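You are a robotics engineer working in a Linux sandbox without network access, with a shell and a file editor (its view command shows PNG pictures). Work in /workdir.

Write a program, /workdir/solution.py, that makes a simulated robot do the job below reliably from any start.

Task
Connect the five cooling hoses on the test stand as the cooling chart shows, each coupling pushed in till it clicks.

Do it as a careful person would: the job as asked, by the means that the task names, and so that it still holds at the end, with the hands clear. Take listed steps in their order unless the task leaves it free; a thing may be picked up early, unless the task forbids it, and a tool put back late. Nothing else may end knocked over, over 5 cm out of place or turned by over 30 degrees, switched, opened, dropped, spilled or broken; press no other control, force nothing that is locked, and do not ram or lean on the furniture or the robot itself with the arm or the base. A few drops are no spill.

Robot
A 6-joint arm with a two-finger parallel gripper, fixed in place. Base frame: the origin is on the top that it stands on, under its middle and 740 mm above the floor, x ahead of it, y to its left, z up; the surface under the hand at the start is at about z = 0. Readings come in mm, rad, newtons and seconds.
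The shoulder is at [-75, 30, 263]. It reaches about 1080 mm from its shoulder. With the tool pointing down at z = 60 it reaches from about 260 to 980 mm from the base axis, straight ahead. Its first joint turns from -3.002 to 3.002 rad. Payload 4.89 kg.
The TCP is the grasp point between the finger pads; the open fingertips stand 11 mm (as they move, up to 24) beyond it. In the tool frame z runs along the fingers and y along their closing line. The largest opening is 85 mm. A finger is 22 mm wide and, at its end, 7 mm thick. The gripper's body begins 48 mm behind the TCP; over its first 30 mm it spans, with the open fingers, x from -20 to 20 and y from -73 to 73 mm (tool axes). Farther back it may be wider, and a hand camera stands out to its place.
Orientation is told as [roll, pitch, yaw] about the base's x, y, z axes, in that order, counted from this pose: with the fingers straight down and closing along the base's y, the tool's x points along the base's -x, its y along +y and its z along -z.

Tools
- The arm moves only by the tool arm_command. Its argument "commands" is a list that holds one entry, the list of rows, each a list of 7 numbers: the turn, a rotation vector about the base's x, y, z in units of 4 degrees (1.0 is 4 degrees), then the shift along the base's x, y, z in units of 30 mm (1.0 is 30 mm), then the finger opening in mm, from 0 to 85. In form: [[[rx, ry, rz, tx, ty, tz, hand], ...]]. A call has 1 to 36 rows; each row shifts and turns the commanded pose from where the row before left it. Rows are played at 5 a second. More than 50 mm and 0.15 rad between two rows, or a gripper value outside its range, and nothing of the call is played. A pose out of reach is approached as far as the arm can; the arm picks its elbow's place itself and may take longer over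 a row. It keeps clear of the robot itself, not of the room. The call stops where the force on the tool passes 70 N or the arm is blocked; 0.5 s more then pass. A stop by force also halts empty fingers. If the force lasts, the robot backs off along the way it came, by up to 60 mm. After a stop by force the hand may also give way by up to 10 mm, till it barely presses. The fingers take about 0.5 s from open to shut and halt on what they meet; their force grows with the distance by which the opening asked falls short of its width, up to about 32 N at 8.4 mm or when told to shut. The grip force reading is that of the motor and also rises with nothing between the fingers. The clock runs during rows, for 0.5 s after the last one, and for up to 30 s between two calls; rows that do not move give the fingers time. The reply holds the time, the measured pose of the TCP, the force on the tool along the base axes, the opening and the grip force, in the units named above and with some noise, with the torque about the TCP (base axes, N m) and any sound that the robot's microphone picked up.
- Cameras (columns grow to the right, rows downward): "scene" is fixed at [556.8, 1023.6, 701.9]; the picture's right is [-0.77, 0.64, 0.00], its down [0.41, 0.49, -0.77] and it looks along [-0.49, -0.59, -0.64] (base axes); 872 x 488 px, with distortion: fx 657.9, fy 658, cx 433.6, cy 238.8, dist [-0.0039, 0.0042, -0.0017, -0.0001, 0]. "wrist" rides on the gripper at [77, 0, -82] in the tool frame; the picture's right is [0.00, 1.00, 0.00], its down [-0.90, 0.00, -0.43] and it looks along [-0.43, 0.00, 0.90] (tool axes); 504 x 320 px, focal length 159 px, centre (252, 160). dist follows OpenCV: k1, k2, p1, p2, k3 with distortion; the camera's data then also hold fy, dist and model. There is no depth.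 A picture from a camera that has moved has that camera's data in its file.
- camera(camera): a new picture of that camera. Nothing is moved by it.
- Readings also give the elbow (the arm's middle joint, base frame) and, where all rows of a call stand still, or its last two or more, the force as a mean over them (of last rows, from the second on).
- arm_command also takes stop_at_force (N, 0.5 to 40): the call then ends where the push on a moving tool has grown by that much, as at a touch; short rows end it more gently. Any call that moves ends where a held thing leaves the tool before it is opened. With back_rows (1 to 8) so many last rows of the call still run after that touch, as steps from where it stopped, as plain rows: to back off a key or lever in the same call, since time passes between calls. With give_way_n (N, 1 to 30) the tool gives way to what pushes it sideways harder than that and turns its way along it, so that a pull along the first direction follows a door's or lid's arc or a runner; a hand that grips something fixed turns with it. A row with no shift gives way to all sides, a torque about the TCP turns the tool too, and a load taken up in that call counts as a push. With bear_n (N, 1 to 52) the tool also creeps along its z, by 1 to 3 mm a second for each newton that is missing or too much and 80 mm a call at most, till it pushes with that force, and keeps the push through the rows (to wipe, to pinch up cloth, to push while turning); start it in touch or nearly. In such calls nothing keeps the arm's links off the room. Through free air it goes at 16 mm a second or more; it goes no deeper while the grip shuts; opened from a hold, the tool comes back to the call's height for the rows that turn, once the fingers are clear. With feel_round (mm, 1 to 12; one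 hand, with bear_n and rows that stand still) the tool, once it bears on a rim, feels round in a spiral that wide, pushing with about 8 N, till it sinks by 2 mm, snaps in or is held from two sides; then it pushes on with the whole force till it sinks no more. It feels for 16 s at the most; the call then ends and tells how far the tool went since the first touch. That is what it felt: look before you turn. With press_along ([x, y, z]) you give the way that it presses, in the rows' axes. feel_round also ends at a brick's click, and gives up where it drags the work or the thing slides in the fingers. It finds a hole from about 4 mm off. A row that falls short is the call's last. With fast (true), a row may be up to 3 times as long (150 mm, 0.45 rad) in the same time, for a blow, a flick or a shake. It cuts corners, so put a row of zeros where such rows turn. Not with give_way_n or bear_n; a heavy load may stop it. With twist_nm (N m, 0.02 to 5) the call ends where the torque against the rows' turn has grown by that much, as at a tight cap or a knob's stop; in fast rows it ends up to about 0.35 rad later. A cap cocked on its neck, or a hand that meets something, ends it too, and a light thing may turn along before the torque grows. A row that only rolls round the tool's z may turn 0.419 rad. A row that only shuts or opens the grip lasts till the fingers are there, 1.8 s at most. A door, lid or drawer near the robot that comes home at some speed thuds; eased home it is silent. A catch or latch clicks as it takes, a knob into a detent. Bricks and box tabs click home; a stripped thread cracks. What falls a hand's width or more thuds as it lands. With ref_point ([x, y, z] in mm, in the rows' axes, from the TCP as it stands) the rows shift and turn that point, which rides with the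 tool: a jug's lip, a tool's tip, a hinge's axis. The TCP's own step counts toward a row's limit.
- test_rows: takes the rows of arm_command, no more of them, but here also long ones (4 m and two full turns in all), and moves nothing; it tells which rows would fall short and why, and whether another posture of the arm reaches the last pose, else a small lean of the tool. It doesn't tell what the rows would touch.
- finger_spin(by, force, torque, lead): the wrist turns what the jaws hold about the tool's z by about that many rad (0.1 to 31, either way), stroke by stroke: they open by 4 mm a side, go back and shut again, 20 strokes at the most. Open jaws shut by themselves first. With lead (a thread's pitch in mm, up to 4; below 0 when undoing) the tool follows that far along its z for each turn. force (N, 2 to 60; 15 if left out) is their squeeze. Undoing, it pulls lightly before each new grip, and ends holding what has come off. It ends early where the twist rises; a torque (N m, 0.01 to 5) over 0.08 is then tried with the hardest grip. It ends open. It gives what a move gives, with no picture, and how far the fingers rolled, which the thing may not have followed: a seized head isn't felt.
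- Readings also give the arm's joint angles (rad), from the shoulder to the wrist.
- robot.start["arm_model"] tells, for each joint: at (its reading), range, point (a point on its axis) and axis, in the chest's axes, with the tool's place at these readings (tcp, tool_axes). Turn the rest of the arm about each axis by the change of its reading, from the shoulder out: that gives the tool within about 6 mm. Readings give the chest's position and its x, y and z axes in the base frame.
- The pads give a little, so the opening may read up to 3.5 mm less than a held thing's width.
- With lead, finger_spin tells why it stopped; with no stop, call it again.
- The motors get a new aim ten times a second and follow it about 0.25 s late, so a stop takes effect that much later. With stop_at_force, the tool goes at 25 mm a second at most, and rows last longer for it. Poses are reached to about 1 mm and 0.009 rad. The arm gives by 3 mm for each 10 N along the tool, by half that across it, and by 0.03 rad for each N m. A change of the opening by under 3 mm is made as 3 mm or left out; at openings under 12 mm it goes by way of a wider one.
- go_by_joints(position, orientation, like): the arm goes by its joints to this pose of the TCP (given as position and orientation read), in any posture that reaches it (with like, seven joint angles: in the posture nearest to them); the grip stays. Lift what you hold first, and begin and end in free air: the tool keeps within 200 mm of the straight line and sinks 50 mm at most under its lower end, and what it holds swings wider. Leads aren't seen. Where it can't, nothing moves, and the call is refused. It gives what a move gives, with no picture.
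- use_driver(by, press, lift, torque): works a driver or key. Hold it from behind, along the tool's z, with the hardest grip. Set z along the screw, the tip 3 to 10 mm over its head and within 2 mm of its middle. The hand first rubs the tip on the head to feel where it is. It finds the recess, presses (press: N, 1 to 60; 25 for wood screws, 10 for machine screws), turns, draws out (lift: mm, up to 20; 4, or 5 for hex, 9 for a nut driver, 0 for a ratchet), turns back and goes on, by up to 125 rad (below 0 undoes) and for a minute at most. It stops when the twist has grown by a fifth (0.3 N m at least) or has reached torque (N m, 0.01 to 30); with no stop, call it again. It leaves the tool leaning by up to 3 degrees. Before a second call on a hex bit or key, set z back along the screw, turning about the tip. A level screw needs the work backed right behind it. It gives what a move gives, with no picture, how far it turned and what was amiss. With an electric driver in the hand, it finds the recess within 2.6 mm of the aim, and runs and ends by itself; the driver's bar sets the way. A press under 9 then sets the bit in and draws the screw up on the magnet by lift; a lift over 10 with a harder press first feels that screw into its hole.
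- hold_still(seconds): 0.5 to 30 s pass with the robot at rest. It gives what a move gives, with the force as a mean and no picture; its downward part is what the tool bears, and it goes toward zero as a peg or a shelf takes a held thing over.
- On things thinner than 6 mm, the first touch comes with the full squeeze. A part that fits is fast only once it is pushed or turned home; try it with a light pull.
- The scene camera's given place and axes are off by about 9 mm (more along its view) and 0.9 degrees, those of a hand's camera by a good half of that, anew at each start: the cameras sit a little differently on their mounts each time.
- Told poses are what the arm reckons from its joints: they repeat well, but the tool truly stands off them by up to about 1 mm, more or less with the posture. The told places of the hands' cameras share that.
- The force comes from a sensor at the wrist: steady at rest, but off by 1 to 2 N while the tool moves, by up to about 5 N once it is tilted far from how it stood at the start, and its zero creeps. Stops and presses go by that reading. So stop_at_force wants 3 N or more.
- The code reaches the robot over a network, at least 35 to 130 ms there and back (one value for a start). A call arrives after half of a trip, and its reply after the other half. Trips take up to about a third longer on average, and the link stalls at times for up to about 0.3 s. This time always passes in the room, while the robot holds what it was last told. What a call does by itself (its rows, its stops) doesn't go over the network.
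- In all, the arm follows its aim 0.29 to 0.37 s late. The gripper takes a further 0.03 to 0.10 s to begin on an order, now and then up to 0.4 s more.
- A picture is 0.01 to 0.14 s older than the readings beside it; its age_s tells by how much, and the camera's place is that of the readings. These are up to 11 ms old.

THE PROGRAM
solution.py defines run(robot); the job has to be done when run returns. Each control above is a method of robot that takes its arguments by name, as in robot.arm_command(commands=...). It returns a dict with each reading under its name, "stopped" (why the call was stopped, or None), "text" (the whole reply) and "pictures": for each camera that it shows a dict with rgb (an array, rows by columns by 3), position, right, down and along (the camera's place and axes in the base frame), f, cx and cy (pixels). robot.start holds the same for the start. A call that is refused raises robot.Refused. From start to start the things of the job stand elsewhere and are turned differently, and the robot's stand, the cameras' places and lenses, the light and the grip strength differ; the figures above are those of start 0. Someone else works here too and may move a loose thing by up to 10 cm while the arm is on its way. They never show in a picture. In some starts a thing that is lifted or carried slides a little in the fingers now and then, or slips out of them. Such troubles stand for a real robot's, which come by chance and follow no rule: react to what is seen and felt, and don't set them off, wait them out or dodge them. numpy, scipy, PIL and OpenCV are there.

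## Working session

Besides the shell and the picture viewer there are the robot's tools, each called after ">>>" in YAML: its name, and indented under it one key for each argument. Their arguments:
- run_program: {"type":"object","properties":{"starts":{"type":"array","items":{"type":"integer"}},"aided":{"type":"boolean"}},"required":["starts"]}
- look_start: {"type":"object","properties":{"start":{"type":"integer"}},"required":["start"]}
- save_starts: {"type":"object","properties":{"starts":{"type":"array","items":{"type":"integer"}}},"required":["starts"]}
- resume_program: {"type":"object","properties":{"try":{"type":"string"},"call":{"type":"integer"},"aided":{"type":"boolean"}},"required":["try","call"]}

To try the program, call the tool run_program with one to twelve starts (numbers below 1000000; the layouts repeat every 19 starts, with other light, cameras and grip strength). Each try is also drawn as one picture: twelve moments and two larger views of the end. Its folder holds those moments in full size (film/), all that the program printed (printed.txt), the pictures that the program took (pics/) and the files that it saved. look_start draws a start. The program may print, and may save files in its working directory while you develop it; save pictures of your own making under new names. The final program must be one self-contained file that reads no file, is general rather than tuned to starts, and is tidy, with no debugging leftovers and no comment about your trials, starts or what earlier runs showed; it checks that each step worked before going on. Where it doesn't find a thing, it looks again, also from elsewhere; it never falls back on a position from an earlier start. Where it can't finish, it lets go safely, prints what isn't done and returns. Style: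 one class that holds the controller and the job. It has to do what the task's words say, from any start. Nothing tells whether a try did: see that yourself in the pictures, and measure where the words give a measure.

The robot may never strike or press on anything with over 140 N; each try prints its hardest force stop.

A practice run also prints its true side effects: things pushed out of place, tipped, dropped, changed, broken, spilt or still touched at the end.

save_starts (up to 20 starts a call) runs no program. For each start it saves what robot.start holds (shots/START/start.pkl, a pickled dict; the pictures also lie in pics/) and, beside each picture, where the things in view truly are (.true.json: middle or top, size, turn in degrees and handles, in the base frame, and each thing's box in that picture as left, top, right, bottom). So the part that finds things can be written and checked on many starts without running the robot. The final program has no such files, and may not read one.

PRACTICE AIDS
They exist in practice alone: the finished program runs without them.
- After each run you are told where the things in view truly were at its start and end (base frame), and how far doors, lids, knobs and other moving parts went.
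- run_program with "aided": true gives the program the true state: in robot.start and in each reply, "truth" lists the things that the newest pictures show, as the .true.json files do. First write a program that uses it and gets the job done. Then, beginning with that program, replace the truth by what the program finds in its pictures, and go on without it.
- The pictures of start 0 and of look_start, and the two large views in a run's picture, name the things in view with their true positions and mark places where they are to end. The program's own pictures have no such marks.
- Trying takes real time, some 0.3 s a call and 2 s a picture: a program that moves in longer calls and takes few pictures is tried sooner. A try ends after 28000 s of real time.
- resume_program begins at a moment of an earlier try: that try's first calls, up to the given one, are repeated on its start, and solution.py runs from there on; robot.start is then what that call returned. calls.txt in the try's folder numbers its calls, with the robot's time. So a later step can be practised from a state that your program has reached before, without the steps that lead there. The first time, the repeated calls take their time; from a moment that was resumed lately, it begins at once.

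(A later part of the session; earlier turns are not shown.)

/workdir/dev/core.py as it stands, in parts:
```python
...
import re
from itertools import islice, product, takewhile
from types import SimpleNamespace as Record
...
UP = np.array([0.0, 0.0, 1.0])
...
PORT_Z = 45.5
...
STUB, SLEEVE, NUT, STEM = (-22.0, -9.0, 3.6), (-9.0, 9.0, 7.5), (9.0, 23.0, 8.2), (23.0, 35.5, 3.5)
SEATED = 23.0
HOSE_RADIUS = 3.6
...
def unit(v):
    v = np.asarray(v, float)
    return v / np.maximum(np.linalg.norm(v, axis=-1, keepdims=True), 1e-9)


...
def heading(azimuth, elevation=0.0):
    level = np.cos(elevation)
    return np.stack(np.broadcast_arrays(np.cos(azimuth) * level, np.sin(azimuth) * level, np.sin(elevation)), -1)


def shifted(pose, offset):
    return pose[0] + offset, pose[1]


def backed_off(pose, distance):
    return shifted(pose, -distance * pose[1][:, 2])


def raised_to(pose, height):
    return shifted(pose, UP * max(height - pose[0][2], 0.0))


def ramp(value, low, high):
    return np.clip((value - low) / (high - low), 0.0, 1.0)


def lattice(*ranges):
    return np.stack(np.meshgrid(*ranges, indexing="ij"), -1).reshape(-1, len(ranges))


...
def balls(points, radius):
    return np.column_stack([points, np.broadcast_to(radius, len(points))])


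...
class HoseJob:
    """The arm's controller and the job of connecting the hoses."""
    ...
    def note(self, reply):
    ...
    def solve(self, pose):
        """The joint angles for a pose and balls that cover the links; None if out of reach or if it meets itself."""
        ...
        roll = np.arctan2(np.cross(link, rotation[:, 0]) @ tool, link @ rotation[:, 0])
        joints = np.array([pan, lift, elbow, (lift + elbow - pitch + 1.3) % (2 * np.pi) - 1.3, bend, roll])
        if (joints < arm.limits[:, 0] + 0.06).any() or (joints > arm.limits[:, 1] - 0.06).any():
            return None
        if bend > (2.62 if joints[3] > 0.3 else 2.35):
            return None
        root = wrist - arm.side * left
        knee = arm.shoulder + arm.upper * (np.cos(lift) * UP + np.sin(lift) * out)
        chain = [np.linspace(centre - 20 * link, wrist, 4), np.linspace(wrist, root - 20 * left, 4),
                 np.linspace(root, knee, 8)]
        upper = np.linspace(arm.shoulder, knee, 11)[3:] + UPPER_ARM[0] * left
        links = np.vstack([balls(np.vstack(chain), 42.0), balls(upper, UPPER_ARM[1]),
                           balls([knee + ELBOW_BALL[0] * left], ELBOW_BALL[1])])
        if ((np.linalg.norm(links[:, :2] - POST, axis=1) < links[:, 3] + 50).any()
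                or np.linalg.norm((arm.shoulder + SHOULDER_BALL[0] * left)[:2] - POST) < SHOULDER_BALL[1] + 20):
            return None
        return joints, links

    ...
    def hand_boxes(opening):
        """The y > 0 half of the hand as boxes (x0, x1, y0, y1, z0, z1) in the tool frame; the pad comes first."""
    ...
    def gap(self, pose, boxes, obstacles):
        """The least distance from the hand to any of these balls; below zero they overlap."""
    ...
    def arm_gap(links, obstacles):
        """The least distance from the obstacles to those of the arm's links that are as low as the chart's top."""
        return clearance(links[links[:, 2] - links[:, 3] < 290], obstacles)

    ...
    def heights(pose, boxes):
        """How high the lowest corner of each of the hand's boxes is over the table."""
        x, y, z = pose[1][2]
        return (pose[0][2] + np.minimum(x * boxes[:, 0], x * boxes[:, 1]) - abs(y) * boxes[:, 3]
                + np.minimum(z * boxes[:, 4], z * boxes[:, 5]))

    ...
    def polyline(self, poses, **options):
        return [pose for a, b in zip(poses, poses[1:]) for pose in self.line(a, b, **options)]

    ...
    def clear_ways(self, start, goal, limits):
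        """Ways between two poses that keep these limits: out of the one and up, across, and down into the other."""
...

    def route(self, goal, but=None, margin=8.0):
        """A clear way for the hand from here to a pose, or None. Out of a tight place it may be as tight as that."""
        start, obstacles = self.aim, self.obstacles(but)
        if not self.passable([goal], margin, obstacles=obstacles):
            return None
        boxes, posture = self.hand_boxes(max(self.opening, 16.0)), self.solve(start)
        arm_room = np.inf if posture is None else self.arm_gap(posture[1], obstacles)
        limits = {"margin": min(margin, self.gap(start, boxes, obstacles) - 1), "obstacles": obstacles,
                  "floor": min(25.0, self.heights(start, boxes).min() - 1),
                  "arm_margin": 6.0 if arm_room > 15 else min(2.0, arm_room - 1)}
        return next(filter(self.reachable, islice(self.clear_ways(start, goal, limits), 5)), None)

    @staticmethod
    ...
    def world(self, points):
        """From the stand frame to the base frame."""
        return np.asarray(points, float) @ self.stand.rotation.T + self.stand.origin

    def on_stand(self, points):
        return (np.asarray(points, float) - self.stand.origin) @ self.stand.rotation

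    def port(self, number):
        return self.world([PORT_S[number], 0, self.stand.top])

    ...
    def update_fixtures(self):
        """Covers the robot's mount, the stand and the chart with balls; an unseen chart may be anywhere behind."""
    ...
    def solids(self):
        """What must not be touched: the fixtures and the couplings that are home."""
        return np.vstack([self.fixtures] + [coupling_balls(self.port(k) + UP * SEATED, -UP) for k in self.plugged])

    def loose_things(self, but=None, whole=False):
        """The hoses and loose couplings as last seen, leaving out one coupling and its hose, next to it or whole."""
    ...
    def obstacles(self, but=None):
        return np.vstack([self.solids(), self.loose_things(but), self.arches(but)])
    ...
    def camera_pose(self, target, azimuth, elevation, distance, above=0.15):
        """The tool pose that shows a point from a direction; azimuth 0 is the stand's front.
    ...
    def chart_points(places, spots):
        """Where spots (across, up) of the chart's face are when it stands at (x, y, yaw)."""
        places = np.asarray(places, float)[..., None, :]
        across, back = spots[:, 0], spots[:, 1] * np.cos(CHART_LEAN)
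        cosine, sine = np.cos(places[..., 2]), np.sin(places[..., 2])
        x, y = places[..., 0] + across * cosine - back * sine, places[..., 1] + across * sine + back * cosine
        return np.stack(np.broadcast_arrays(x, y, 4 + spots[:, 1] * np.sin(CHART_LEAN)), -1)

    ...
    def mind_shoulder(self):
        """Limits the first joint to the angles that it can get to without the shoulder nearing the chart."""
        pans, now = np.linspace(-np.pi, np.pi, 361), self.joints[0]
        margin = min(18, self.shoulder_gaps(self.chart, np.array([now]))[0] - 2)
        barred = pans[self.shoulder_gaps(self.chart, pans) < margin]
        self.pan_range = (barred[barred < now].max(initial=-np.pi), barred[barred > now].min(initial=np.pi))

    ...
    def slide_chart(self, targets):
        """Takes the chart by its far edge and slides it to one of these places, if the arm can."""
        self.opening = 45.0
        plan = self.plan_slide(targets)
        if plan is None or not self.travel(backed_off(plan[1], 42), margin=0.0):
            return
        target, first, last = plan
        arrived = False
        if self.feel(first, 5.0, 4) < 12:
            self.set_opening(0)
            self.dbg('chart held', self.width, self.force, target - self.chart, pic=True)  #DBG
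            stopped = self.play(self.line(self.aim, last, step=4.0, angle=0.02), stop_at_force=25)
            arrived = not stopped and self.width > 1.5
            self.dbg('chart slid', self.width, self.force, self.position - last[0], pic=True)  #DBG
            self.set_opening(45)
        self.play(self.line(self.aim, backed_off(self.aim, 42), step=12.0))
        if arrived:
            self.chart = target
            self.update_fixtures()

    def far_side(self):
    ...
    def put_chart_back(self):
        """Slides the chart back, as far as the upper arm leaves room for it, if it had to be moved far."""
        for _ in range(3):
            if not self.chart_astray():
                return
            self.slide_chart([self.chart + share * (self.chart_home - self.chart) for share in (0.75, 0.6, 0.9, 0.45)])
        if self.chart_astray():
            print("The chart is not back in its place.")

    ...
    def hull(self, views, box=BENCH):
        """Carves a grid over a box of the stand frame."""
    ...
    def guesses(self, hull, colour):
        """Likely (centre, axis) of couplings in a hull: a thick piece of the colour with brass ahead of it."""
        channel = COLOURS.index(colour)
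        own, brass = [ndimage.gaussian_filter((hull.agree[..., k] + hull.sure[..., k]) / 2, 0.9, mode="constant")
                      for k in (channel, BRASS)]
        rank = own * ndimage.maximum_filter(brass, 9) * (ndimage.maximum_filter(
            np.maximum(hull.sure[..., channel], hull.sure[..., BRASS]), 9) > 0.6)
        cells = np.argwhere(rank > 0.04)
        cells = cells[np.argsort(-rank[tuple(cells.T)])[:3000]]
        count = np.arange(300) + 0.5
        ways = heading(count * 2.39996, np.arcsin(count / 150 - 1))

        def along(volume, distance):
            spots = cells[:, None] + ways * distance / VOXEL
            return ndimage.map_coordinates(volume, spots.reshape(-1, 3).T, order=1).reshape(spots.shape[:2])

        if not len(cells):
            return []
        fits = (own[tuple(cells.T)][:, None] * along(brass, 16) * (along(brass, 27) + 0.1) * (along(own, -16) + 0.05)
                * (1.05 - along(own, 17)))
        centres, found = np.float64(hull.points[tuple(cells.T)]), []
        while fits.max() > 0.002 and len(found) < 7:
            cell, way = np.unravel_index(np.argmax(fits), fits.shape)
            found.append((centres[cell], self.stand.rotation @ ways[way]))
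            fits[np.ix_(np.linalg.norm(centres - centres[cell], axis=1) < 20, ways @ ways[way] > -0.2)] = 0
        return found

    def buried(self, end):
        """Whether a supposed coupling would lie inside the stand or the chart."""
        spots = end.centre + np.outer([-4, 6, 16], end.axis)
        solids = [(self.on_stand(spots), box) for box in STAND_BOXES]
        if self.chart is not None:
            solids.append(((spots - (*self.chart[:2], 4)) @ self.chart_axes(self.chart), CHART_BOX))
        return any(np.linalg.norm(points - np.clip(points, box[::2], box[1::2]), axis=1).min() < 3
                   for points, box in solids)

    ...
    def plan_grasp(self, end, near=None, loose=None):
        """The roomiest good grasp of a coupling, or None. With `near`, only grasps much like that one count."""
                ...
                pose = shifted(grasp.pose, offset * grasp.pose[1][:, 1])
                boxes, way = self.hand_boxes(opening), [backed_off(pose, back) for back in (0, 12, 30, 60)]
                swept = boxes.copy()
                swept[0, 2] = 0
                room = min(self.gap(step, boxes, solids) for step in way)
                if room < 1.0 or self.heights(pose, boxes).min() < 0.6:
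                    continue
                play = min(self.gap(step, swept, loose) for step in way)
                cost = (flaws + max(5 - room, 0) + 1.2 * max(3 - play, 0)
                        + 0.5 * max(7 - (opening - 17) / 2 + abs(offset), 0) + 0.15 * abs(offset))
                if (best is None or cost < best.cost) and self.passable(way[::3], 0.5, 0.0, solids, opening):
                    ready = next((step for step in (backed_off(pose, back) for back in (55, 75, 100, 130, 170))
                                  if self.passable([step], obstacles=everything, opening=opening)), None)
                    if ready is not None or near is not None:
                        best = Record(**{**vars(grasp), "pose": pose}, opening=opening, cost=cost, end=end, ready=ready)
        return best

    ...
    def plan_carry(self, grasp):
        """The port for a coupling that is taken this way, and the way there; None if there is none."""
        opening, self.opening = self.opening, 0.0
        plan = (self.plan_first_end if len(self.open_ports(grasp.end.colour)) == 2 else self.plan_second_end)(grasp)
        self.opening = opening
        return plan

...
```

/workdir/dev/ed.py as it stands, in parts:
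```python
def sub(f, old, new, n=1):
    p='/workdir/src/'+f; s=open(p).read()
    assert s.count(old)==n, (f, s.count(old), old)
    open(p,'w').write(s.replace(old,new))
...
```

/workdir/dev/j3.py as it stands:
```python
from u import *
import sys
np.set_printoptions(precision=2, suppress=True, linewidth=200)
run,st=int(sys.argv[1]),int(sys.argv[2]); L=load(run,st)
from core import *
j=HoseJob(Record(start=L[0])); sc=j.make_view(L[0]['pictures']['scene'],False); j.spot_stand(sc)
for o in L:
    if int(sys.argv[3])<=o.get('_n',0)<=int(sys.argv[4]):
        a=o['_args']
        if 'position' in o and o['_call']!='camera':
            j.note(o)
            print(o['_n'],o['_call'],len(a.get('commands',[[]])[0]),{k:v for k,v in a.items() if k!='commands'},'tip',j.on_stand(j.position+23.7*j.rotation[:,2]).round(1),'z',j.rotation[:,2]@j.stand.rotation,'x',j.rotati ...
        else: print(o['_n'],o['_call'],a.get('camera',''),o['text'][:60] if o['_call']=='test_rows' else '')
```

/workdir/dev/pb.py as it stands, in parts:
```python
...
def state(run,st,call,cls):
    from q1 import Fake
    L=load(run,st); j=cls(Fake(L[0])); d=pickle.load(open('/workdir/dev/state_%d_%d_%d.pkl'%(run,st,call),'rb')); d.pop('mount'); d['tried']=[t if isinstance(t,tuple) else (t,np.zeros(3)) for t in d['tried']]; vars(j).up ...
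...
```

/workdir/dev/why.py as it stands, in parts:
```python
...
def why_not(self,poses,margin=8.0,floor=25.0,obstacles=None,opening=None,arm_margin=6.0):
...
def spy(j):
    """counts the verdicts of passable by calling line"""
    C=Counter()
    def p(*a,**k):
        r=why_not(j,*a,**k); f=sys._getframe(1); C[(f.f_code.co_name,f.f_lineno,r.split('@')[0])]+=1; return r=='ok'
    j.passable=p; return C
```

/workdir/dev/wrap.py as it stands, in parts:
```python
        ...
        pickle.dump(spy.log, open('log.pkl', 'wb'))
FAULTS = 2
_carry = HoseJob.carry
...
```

View /workdir/v/a.png

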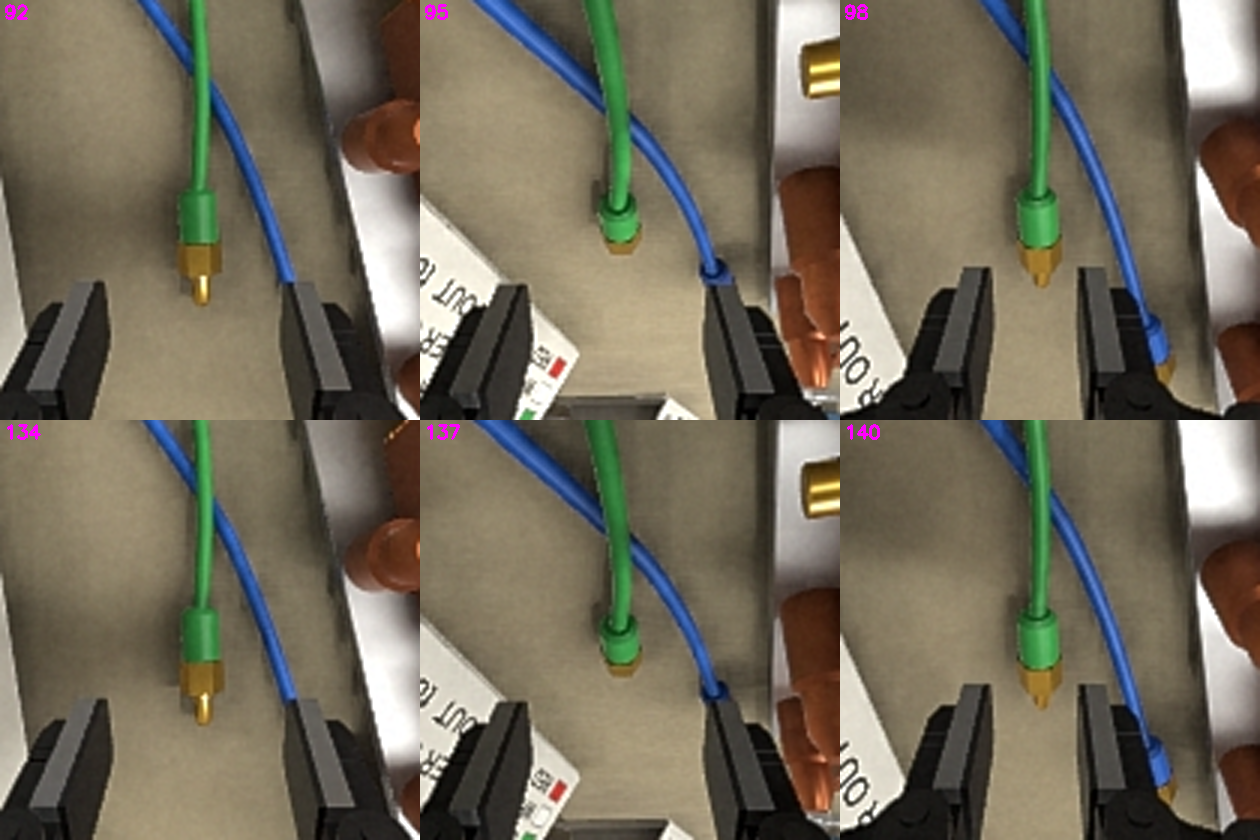

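```bash
cd /workdir; export PYTHONPATH=dev:$PYTHONPATH; python3 dev/j3.py 014 76 515 527 | cut -c1-150; cat > dev/q9.py <<'E'
from pb import *
from core import *
from u import *
from why import *
HoseJob.dbg=lambda self,*a,**k: None
j,L=state(14,76,526,HoseJob)
j.tried=j.tried[:-1]
print(j.on_stand(j.aim[0]), j.opening)
for e in j.ends:
    g=j.plan_grasp(e)
    if g is None: print(e.colour,'none'); continue
    j.opening=g.opening
    C=spy(j); r=j.route(g.ready,e); del j.passable
    print(e.colour,j.on_stand(e.centre).round(),round(g.cost,1),g.opening,j.on_stand(g.ready[0]).round(),(g.pose[1].T@j.stand.rotation).round(2).tolist(),r is not None,dict(C), j.plan_carry(g) is not None)
E
python3 dev/q9.py
```

```text
515 test_rows  every row is in reach
516 arm_command 8 {} tip [ 502.1 -154.9   87.4] z [-0.27  0.61 -0.74] x [-0.3   0.68  0.67] F [ 1.1  0.7 -2.1] w 84.8 None
517 camera wrist 
518 test_rows  every row is in reach
519 arm_command 7 {} tip [505.1  54.9  88.2] z [-0.27  0.61 -0.74] x [-0.3   0.68  0.67] F [ 1.3  0.5 -3. ] w 84.8 None
520 camera wrist 
521 test_rows  every row is in reach
522 test_rows  would fall short: row 21, 22, 23, 24, 25 (row 21: the arm wo
523 test_rows  would fall short: row 22, 23, 24, 25, 26 (row 22: the arm wo
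524 test_rows  would fall short: row 23, 24, 25, 26, 27 (row 23: the arm wo
525 test_rows  every row is in reach
526 camera scene 
527 test_rows  every row is in reach
[503.42   5.42 105.53] 22.0
green none
blue none
green [105. 107.   8.] 13.9 22 [110. 104.  81.] [[0.97, -0.25, -0.03], [-0.25, -0.97, -0.01], [-0.03, 0.02, -1.0]] False {('route', 425, 'ok'): 1, ('exits', 414, 'ok'): 40, ('clear_ways', 419, 'hand'): 32, ('exits', 414, 'ik'): 32, ('exits', 414, 'hand'): 24} True
blue none
```

```bash
cd /workdir; export PYTHONPATH=dev:$PYTHONPATH; cat > dev/q9.py <<'E'
from pb import *
from core import *
from u import *
from why import *
HoseJob.dbg=lambda self,*a,**k: None
j,L=state(14,76,526,HoseJob)
j.tried=j.tried[:-1]
e=j.ends[2]; g=j.plan_grasp(e); j.opening=g.opening
ob=j.obstacles(e)
print(j.solve(j.aim)[0], j.solve(g.ready)[0])
for name,p in (('start',j.aim),('goal',g.ready)):
    for h in (0,150,220,300,380,460):
        print(name,h,[why_not(j,j.polyline([p,a,raised_to(a,h)]),obstacles=ob) for a in [p,backed_off(p,60)]+[shifted(p,50*heading(w)) for w in np.arange(8)*np.pi/4]], (lambda s: s and s[0])(j.solve(raised_to(p,h))))
E
python3 dev/q9.py
```

```text
[ 2.04  0.19  2.42  2.04  2.04 -0.61] [0.81 0.36 2.27 2.65 1.59 0.27]
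start 0 ['ok', 'ok', 'hand@1/3', 'hand@1/3', 'ok', 'ok', 'ok', 'ik@1/3', 'hand@1/3', 'hand@1/3'] [ 2.04  0.19  2.42  2.04  2.04 -0.61]
start 150 ['ok', 'ok', 'hand@1/4', 'hand@1/4', 'ok', 'ok', 'ok', 'ik@1/4', 'hand@1/4', 'hand@1/4'] [ 2.04  0.07  2.39  1.87  2.04 -0.61]
start 220 ['ik@2/4', 'ik@3/4', 'hand@1/5', 'hand@1/5', 'ok', 'ok', 'ik@3/5', 'ik@1/5', 'hand@1/5', 'hand@1/5'] None
start 300 ['ik@2/6', 'ik@3/6', 'hand@1/7', 'hand@1/7', 'ik@5/7', 'ik@5/7', 'ik@3/7', 'ik@1/7', 'hand@1/7', 'hand@1/7'] None
start 380 ['ik@2/8', 'ik@3/8', 'hand@1/9', 'hand@1/9', 'ik@5/9', 'ik@5/9', 'ik@3/9', 'ik@1/9', 'hand@1/9', 'hand@1/9'] None
start 460 ['ik@2/10', 'ik@3/10', 'hand@1/11', 'hand@1/11', 'ik@5/11', 'ik@5/11', 'ik@3/11', 'ik@1/11', 'hand@1/11', 'hand@1/11'] None
goal 0 ['ok', 'ok', 'ok', 'ok', 'hand@0/3', 'hand@0/3', 'hand@0/3', 'ok', 'ok', 'ok'] [0.81 0.36 2.27 2.65 1.59 0.27]
goal 150 ['ok', 'ok', 'ok', 'ok', 'hand@0/4', 'hand@0/4', 'hand@0/4', 'ok', 'ok', 'ok'] [0.81 0.19 2.22 2.44 1.59 0.27]
goal 220 ['ok', 'ok', 'ok', 'ok', 'hand@0/6', 'hand@0/6', 'hand@0/6', 'ok', 'ok', 'ok'] [0.81 0.06 2.13 2.22 1.59 0.27]
goal 300 ['ok', 'ok', 'ok', 'ok', 'hand@0/8', 'hand@0/8', 'hand@0/8', 'ok', 'ok', 'ok'] [ 0.81 -0.05  2.01  1.99  1.59  0.27]
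goal 380 ['ok', 'ok', 'ok', 'ok', 'hand@0/10', 'hand@0/10', 'hand@0/10', 'ok', 'ok', 'ok'] [ 0.81 -0.1   1.84  1.77  1.59  0.27]
goal 460 ['ok', 'ok', 'ok', 'ok', 'hand@0/12', 'hand@0/12', 'hand@0/12', 'ok', 'ok', 'ok'] [ 0.81 -0.11  1.65  1.56  1.59  0.27]
```

```bash
cd /workdir; export PYTHONPATH=dev:$PYTHONPATH; cat dev/ed.py; cat > dev/e1.py <<'E'
from ed import *
import re
def rep(f,a,b):
    p='/workdir/src/'+f; s=open(p).read(); assert s.count(a)==1,(f,a,s.count(a)); open(p,'w').write(s.replace(a,b))
rep('10_arm.py','''        chain = [np.linspace(centre - 20 * link, wrist, 4), np.linspace(wrist, root - 20 * left, 4),
                 np.linspace(root, knee, 8)]
''','''        forearm = [np.linspace(centre - 20 * link, wrist, 4), np.linspace(wrist, root - 20 * left, 4),
                   np.linspace(root + 26 * unit(root - knee), knee, 9)]
''')
rep('10_arm.py','balls(np.vstack(chain), 42.0)','balls(np.vstack(forearm), 42.0)')
rep('10_arm.py','''    def route(self, goal''','''    def detours(self, start, goal, limits):
        """Such ways that go by a place over the bench in front of the stand."""
        for s in (330, 210):
            stop = self.camera_pose(self.world([s, -130, 0]), 0.0, 1.3, 300)
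            for there, onward in zip(self.clear_ways(start, stop, limits), self.clear_ways(stop, goal, limits)):
                yield there + onward

    def route(self, goal''')
rep('10_arm.py','''        return next(filter(self.reachable, islice(self.clear_ways(start, goal, limits), 5)), None)
''','''        ways = chain(self.clear_ways(start, goal, limits), self.detours(start, goal, limits))
        return next(filter(self.reachable, islice(ways, 5)), None)
''')
rep('00_head.py','import islice, product','import chain, islice, product')
rep('25_chart.py','''        arrived = False
''','')
rep('25_chart.py','''            arrived = not stopped and self.width > 1.5
''','''            if self.width > 1.5:
                left = np.linalg.norm(last[0] - self.position) / np.linalg.norm(last[0] - first[0]) if stopped else 0
                self.chart = target + min(left, 1) * (self.chart - target)
                self.update_fixtures()
''')
rep('25_chart.py','''        if arrived:
            self.chart = target
            self.update_fixtures()
''','')
rep('25_chart.py','''for share in (0.75, 0.6, 0.9, 0.45)])
''','''for share in (0.75, 0.6, 0.9, 0.45)])
            self.mind_shoulder()
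''')
rep('40_hand.py','''(flaws + max(5 - room, 0) + 1.2 * max(3 - play, 0)
''','''(flaws + max(5 - room, 0) + 1.2 * max(3 - play, 0) + 2 * np.clip(-1 - play, 0, 3)
''')
s=open('/workdir/src/30_find.py').read()
a=s.index('        fits = (own[tuple(cells.T)]'); b=s.index('    def buried')
s=s[:a]+'''        thick, behind = own[tuple(cells.T)][:, None] * along(brass, 16) * (1.05 - along(own, 17)), along(own, -16)
        by_stem, by_hose = thick * (along(brass, 27) + 0.1) * (behind + 0.05), thick * behind * along(own, -30)
        centres, found = np.float64(hull.points[tuple(cells.T)]), []
        for fits in [by_stem] * 7 + [by_hose] * 3:
            cell, way = np.unravel_index(np.argmax(fits), fits.shape)
            centre, axis = centres[cell], self.stand.rotation @ ways[way]
            if fits[cell, way] > 0.002 and all(np.linalg.norm(centre - a) > 9 or axis @ b < 0.85 for a, b in found):
                found.append((centre, axis))
            fits[np.ix_(np.linalg.norm(centres - centre, axis=1) < 20, ways @ ways[way] > -0.2)] = 0
        return found

'''+s[b:]
s=s.replace('a thick piece of the colour with brass ahead of it.','a thick piece of the colour, brass ahead, hose behind.')
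open('/workdir/src/30_find.py','w').write(s)
E
python3 dev/e1.py; ./build.sh; cat > dev/q9.py <<'E'
from pb import *
from core import *
from u import *
from why import *
HoseJob.dbg=lambda self,*a,**k: None
j,L=state(14,76,526,HoseJob)
j.tried=j.tried[:-1]
for e in j.ends:
    g=j.plan_grasp(e)
    if g is None: print(e.colour,'none'); continue
    j.opening=g.opening
    t0=time.time(); r=j.route(g.ready,e); print(g.cost,r and len(r),time.time()-t0)
E
python3 dev/q9.py; grep -v '#DBG' dev/core.py | awk 'length>120{print FILENAME": "NR": "length}' | wc -l; grep -n '.\{121,\}' src/*.py | grep -v '#DBG'
```

```text
def sub(f, old, new, n=1):
    p='/workdir/src/'+f; s=open(p).read()
    assert s.count(old)==n, (f, s.count(old), old)
    open(p,'w').write(s.replace(old,new))
def method(f, name, new):
    import re
    p='/workdir/src/'+f; s=open(p).read()
    m=re.search(r'(    @staticmethod\n)?    def %s\(.*?(?=\n    (?:def |@|# ---)|\n\ndef |\Z)'%name, s, re.S)
    assert m, name
    open(p,'w').write(s[:m.start()]+new.strip('\n')+'\n'*bool(new)+s[m.end()+(not new):])
green none
blue none
13.864242267352488 21 0.8200411796569824
blue none
12
src/10_arm.py:127:            if self.arm_gap(links, obstacles) < min(margin + 2, arm_margin) or self.gap(pose, boxes, obstacles) < margin:
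src/20_see.py:136:        likeness = cv2.matchTemplate(patch, ramp(radius, 3.5, 5.5), cv2.TM_CCOEFF_NORMED, mask=(radius <= 8) * np.float32(1))
src/20_see.py:137:        likeness = cv2.resize(np.nan_to_num(likeness, posinf=0, neginf=0), None, fx=5, fy=5, interpolation=cv2.INTER_CUBIC)
src/20_see.py:153:            return np.concatenate(pixels + [(values[3:] - (PORT_Z, 0, 0, 0, 0, 0, 0)) / (0.6, 20, 20, 20, 0.03, 0.03, 0.03)])
src/20_see.py:197:            inside, outside = [self.chart_points(places, rim[:, :2] + rim[:, 2:] * side * (3 + blur)) for side in (-1, 1)]
src/30_find.py:295:                   + [self.port(number) + UP * (SEATED + 12) for number in self.plugged if self.plugged[number] == colour])
src/40_hand.py:39:            repeats = sum(np.linalg.norm(end.centre - spot) < 15 and grasp.side @ side > 0.96 for spot, side in self.tried)
src/40_hand.py:138:            spots = flank[:4] + [(point - HOSE_RADIUS * way, max(min(point[2], end.centre[2]) - 6, 1.5)) for point in tube] + flank[4:]
src/40_hand.py:142:            yield distance * np.cross(across, UP), [(end.centre + SLEEVE[0] * end.axis, height) for height in heights[3:]]
src/40_hand.py:147:        leans = sorted(lattice([0.15, 0, 0.35, -0.25, 0.6], [0, 0.25, -0.25, 0.5, -0.5]), key=lambda k: abs(k - (0.1, 0)).sum())
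src/40_hand.py:166:            if spatial.distance.cdist(track, solids[:, :3]).min() > 7 and self.on_stand(moved.centre)[1] > self.edge + 30:
src/90_job.py:8:        """Pictures in which to look for the stand: those of the start, then new ones with the hand raised and turned."""
```

```bash
cd /workdir; export PYTHONPATH=dev:$PYTHONPATH; cat > dev/q9.py <<'E'
from pb import *
from core import *
from u import *
from why import *
HoseJob.dbg=lambda self,*a,**k: None
for n in (100,142):
    j,L=state(14,76,n,HoseJob)
    j.tried=[]
    e=min(j.ends,key=lambda e:np.linalg.norm(j.on_stand(e.centre)-(104,106,7)))
    g=j.plan_grasp(e); print(g.cost,g.opening,g.depth,j.on_stand(g.pose[0]+23.7*g.pose[1][:,2]))
    b=j.hand_boxes(g.opening); loose=j.loose_things(e)
    print(j.gap(g.pose,b,loose), j.gap(g.pose,b,j.solids()))
    loc=(loose[:,:3]-g.pose[0])@g.pose[1]; k=(np.abs(loc[:,0])<14)&(np.abs(loc[:,1])<40); print(loc[k].round(1))
    o=L[n+2]; j.note(o); print(j.on_stand(j.position+23.7*j.rotation[:,2]), o['force'],o['torque'],o['text'][:300])
    print([ (t['name'],j.on_stand(t['centre']).round()) for t in L[n-2]['truth']])
E
python3 dev/q9.py
```

```text
9.068426561451124 32 3.2 [108.94 110.97   3.63]
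-0.8568818332733401 5.26961100266411
[[ 13.8  24.7  21. ]
 [ 12.1  25.5  21. ]
 [ 10.   26.4  21.1]
 [  7.9  27.3  21.2]
 [  6.2  27.9  21.3]
 [  4.5  28.4  21.4]
 [  2.7  29.   21.6]
 [  0.8  29.6  21.7]
 [ -1.6  30.4  21.9]
 [ -3.9  31.2  22.1]
 [ -5.6  31.7  22.2]
 [ -7.2  32.3  22.3]
 [ -9.4  33.1  22.4]
 [-11.6  33.9  22.6]
 [-13.7  34.7  22.6]]
[107.54 105.19   5.15] [-1.3, -0.4, 0.8] [0.03, -0.14, 0.01] time: 146.6
position: [278.5, 414.7, 28.8]
orientation: [0.0, -0.067, 0.527]
force: [-1.3, -0.4, 0.8]
torque: [0.03, -0.14, 0.01]
width: 22.1
grasp_force: 0.2
joint angles: [0.806, 0.508, 0.0, 2.3, 2.873, 1.59, 0.279]
elbow: [198.0, 154.0, 633.9]
joints allow a turn about the tool's z of: [2.793, -3
[('blue hose', array([195., 111.,   4.])), ('blue coupling', array([17., 76.,  7.])), ('blue coupling', array([371., 160.,   7.])), ('yellow hose', array([121., -83.,   4.])), ('yellow coupling', array([-37., -88.,   7.])), ('yellow coupling', array([278., -77.,   7.])), ('green hose', array([272.,  85.,   7.])), ('green coupling', array([ 92., 110.,   8.])), ('green coupling', array([454.,  72.,   7.])), ('white hose', array([ 287., -151.,    4.])), ('white coupling', array([ 142., -128.,    7.])), ('white coupling', array([ 433., -174.,    7.])), ('red hose', array([237., -94.,   4.])), ('red coupling', array([  54., -105.,    7.])), ('red coupling', array([418., -82.,   7.])), ('cooling chart', array([ 74., 282., 133.]))]
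9.808662215958407 32 3.2 [108.92 110.8    3.63]
-1.177654329511029 5.059600393619504
[[ 13.7  24.4  21. ]
 [ 12.1  25.1  21. ]
 [ 10.2  26.   21.1]
 [  8.2  27.   21.1]
 [  6.1  27.7  21.2]
 [  4.   28.5  21.2]
 [  2.1  29.1  21.4]
 [  0.2  29.6  21.6]
 [ -1.7  30.2  21.6]
 [ -3.6  30.8  21.6]
 [ -5.4  31.3  21.7]
 [ -7.1  31.9  21.8]
 [ -9.   32.5  21.9]
 [-10.9  33.2  22. ]
 [-12.7  33.9  22. ]]
[108.16 104.88   5.65] [-0.2, -0.3, -0.1] [0.02, -0.08, -0.01] time: 207.3
position: [277.8, 414.5, 29.3]
orientation: [-0.002, -0.068, 0.532]
force: [-0.2, -0.3, -0.1]
torque: [0.02, -0.08, -0.01]
width: 22.1
grasp_force: 0.0
joint angles: [0.806, 0.506, 0.0, 2.302, 2.873, 1.59, 0.274]
elbow: [197.9, 154.1, 635.0]
joints allow a turn about the tool's z of: [2.
[('blue hose', array([195., 111.,   4.])), ('blue coupling', array([17., 76.,  7.])), ('blue coupling', array([371., 160.,   7.])), ('yellow hose', array([121., -83.,   4.])), ('yellow coupling', array([-37., -88.,   7.])), ('yellow coupling', array([278., -77.,   7.])), ('green hose', array([272.,  85.,   7.])), ('green coupling', array([ 92., 110.,   8.])), ('green coupling', array([454.,  72.,   7.])), ('white hose', array([ 287., -151.,    4.])), ('white coupling', array([ 142., -128.,    7.])), ('white coupling', array([ 433., -174.,    7.])), ('red hose', array([237., -94.,   4.])), ('red coupling', array([  54., -105.,    7.])), ('red coupling', array([418., -82.,   7.])), ('cooling chart', array([ 74., 282., 133.]))]
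```

```bash
cd /workdir; export PYTHONPATH=dev:$PYTHONPATH; cat > dev/e1.py <<'E'
from ed import *
sub('10_arm.py','''            if self.arm_gap(links, obstacles) < min(margin + 2, arm_margin) or self.gap(pose, boxes, obstacles) < margin:
                return False
''','''            if self.arm_gap(links, obstacles) < min(margin + 2, arm_margin):
                return False
            if self.gap(pose, boxes, obstacles) < margin:
                return False
''')
sub('20_see.py','''        likeness = cv2.matchTemplate(patch, ramp(radius, 3.5, 5.5), cv2.TM_CCOEFF_NORMED, mask=(radius <= 8) * np.float32(1))
        likeness = cv2.resize(np.nan_to_num(likeness, posinf=0, neginf=0), None, fx=5, fy=5, interpolation=cv2.INTER_CUBIC)
''','''        likeness = cv2.matchTemplate(patch, ramp(radius, 3.5, 5.5), cv2.TM_CCOEFF_NORMED, mask=np.float32(radius <= 8))
        likeness = np.nan_to_num(likeness, posinf=0, neginf=0)
        likeness = cv2.resize(likeness, None, fx=5, fy=5, interpolation=cv2.INTER_CUBIC)
''')
sub('20_see.py','''            return np.concatenate(pixels + [(values[3:] - (PORT_Z, 0, 0, 0, 0, 0, 0)) / (0.6, 20, 20, 20, 0.03, 0.03, 0.03)])
''','''            strain = (values[3:] - (PORT_Z, 0, 0, 0, 0, 0, 0)) / (0.6, 20, 20, 20, 0.03, 0.03, 0.03)
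            return np.concatenate(pixels + [strain])
''')
sub('20_see.py','''            inside, outside = [self.chart_points(places, rim[:, :2] + rim[:, 2:] * side * (3 + blur)) for side in (-1, 1)]
''','''            inside, outside = [self.chart_points(places, rim[:, :2] + rim[:, 2:] * side * (3 + blur))
                               for side in (-1, 1)]
''')
sub('30_find.py','''+ [self.port(number) + UP * (SEATED + 12) for number in self.plugged if self.plugged[number] == colour])''',
'''+ [self.port(number) + UP * (SEATED + 12) for number in self.plugged
                      if self.plugged[number] == colour])''')
sub('40_hand.py','''            repeats = sum(np.linalg.norm(end.centre - spot) < 15 and grasp.side @ side > 0.96 for spot, side in self.tried)
''','''            repeats = sum(np.linalg.norm(end.centre - spot) < 15 and grasp.side @ side > 0.96
                          for spot, side in self.tried)
''')
sub('40_hand.py','''            spots = flank[:4] + [(point - HOSE_RADIUS * way, max(min(point[2], end.centre[2]) - 6, 1.5)) for point in tube] + flank[4:]
            for distance in (22, 32, 48, 68):
                yield distance * way, spots
        for distance in (30, 55, 90, 140):
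            yield distance * np.cross(across, UP), [(end.centre + SLEEVE[0] * end.axis, height) for height in heights[3:]]
''','''            hose = [(point - HOSE_RADIUS * way, max(min(point[2], end.centre[2]) - 6, 1.5)) for point in tube]
            for distance in (22, 32, 48, 68):
                yield distance * way, flank[:4] + hose + flank[4:]
        heel = [(end.centre + SLEEVE[0] * end.axis, height) for height in heights[3:]]
        for distance in (30, 55, 90, 140):
            yield distance * np.cross(across, UP), heel
''')
sub('40_hand.py','''        leans = sorted(lattice([0.15, 0, 0.35, -0.25, 0.6], [0, 0.25, -0.25, 0.5, -0.5]), key=lambda k: abs(k - (0.1, 0)).sum())
        for (back, aside), x in ((lean, x) for lean in leans for x in (way, -way, sideways, -sideways)):
''','''        leans = sorted(lattice([0.15, 0, 0.35, -0.25, 0.6], [0, 0.25, -0.25, 0.5, -0.5]),
                       key=lambda lean: abs(lean - (0.1, 0)).sum())
        for (back, aside), x in product(leans, (way, -way, sideways, -sideways)):
''')
sub('40_hand.py','''            if spatial.distance.cdist(track, solids[:, :3]).min() > 7 and self.on_stand(moved.centre)[1] > self.edge + 30:
''','''            on_bench = self.on_stand(moved.centre)[1] > self.edge + 30
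            if on_bench and spatial.distance.cdist(track, solids[:, :3]).min() > 7:
''')
sub('90_job.py','"""Pictures in which to look for the stand: those of the start, then new ones with the hand raised and turned."""','"""Pictures in which to look for the stand: from where the hand is, then with it raised and turned."""')
E
python3 dev/e1.py; sed -i 's/^FAULTS = 2/FAULTS = 0/' dev/wrap.py; ./build.sh; grep -n '.\{121,\}' src/*.py | grep -v '#DBG'; python3 -m pyflakes dev/core.py 2>&1 | head; cp solution.py dev/sol_016.py
```

```text
python3.13: No module named pyflakes
```

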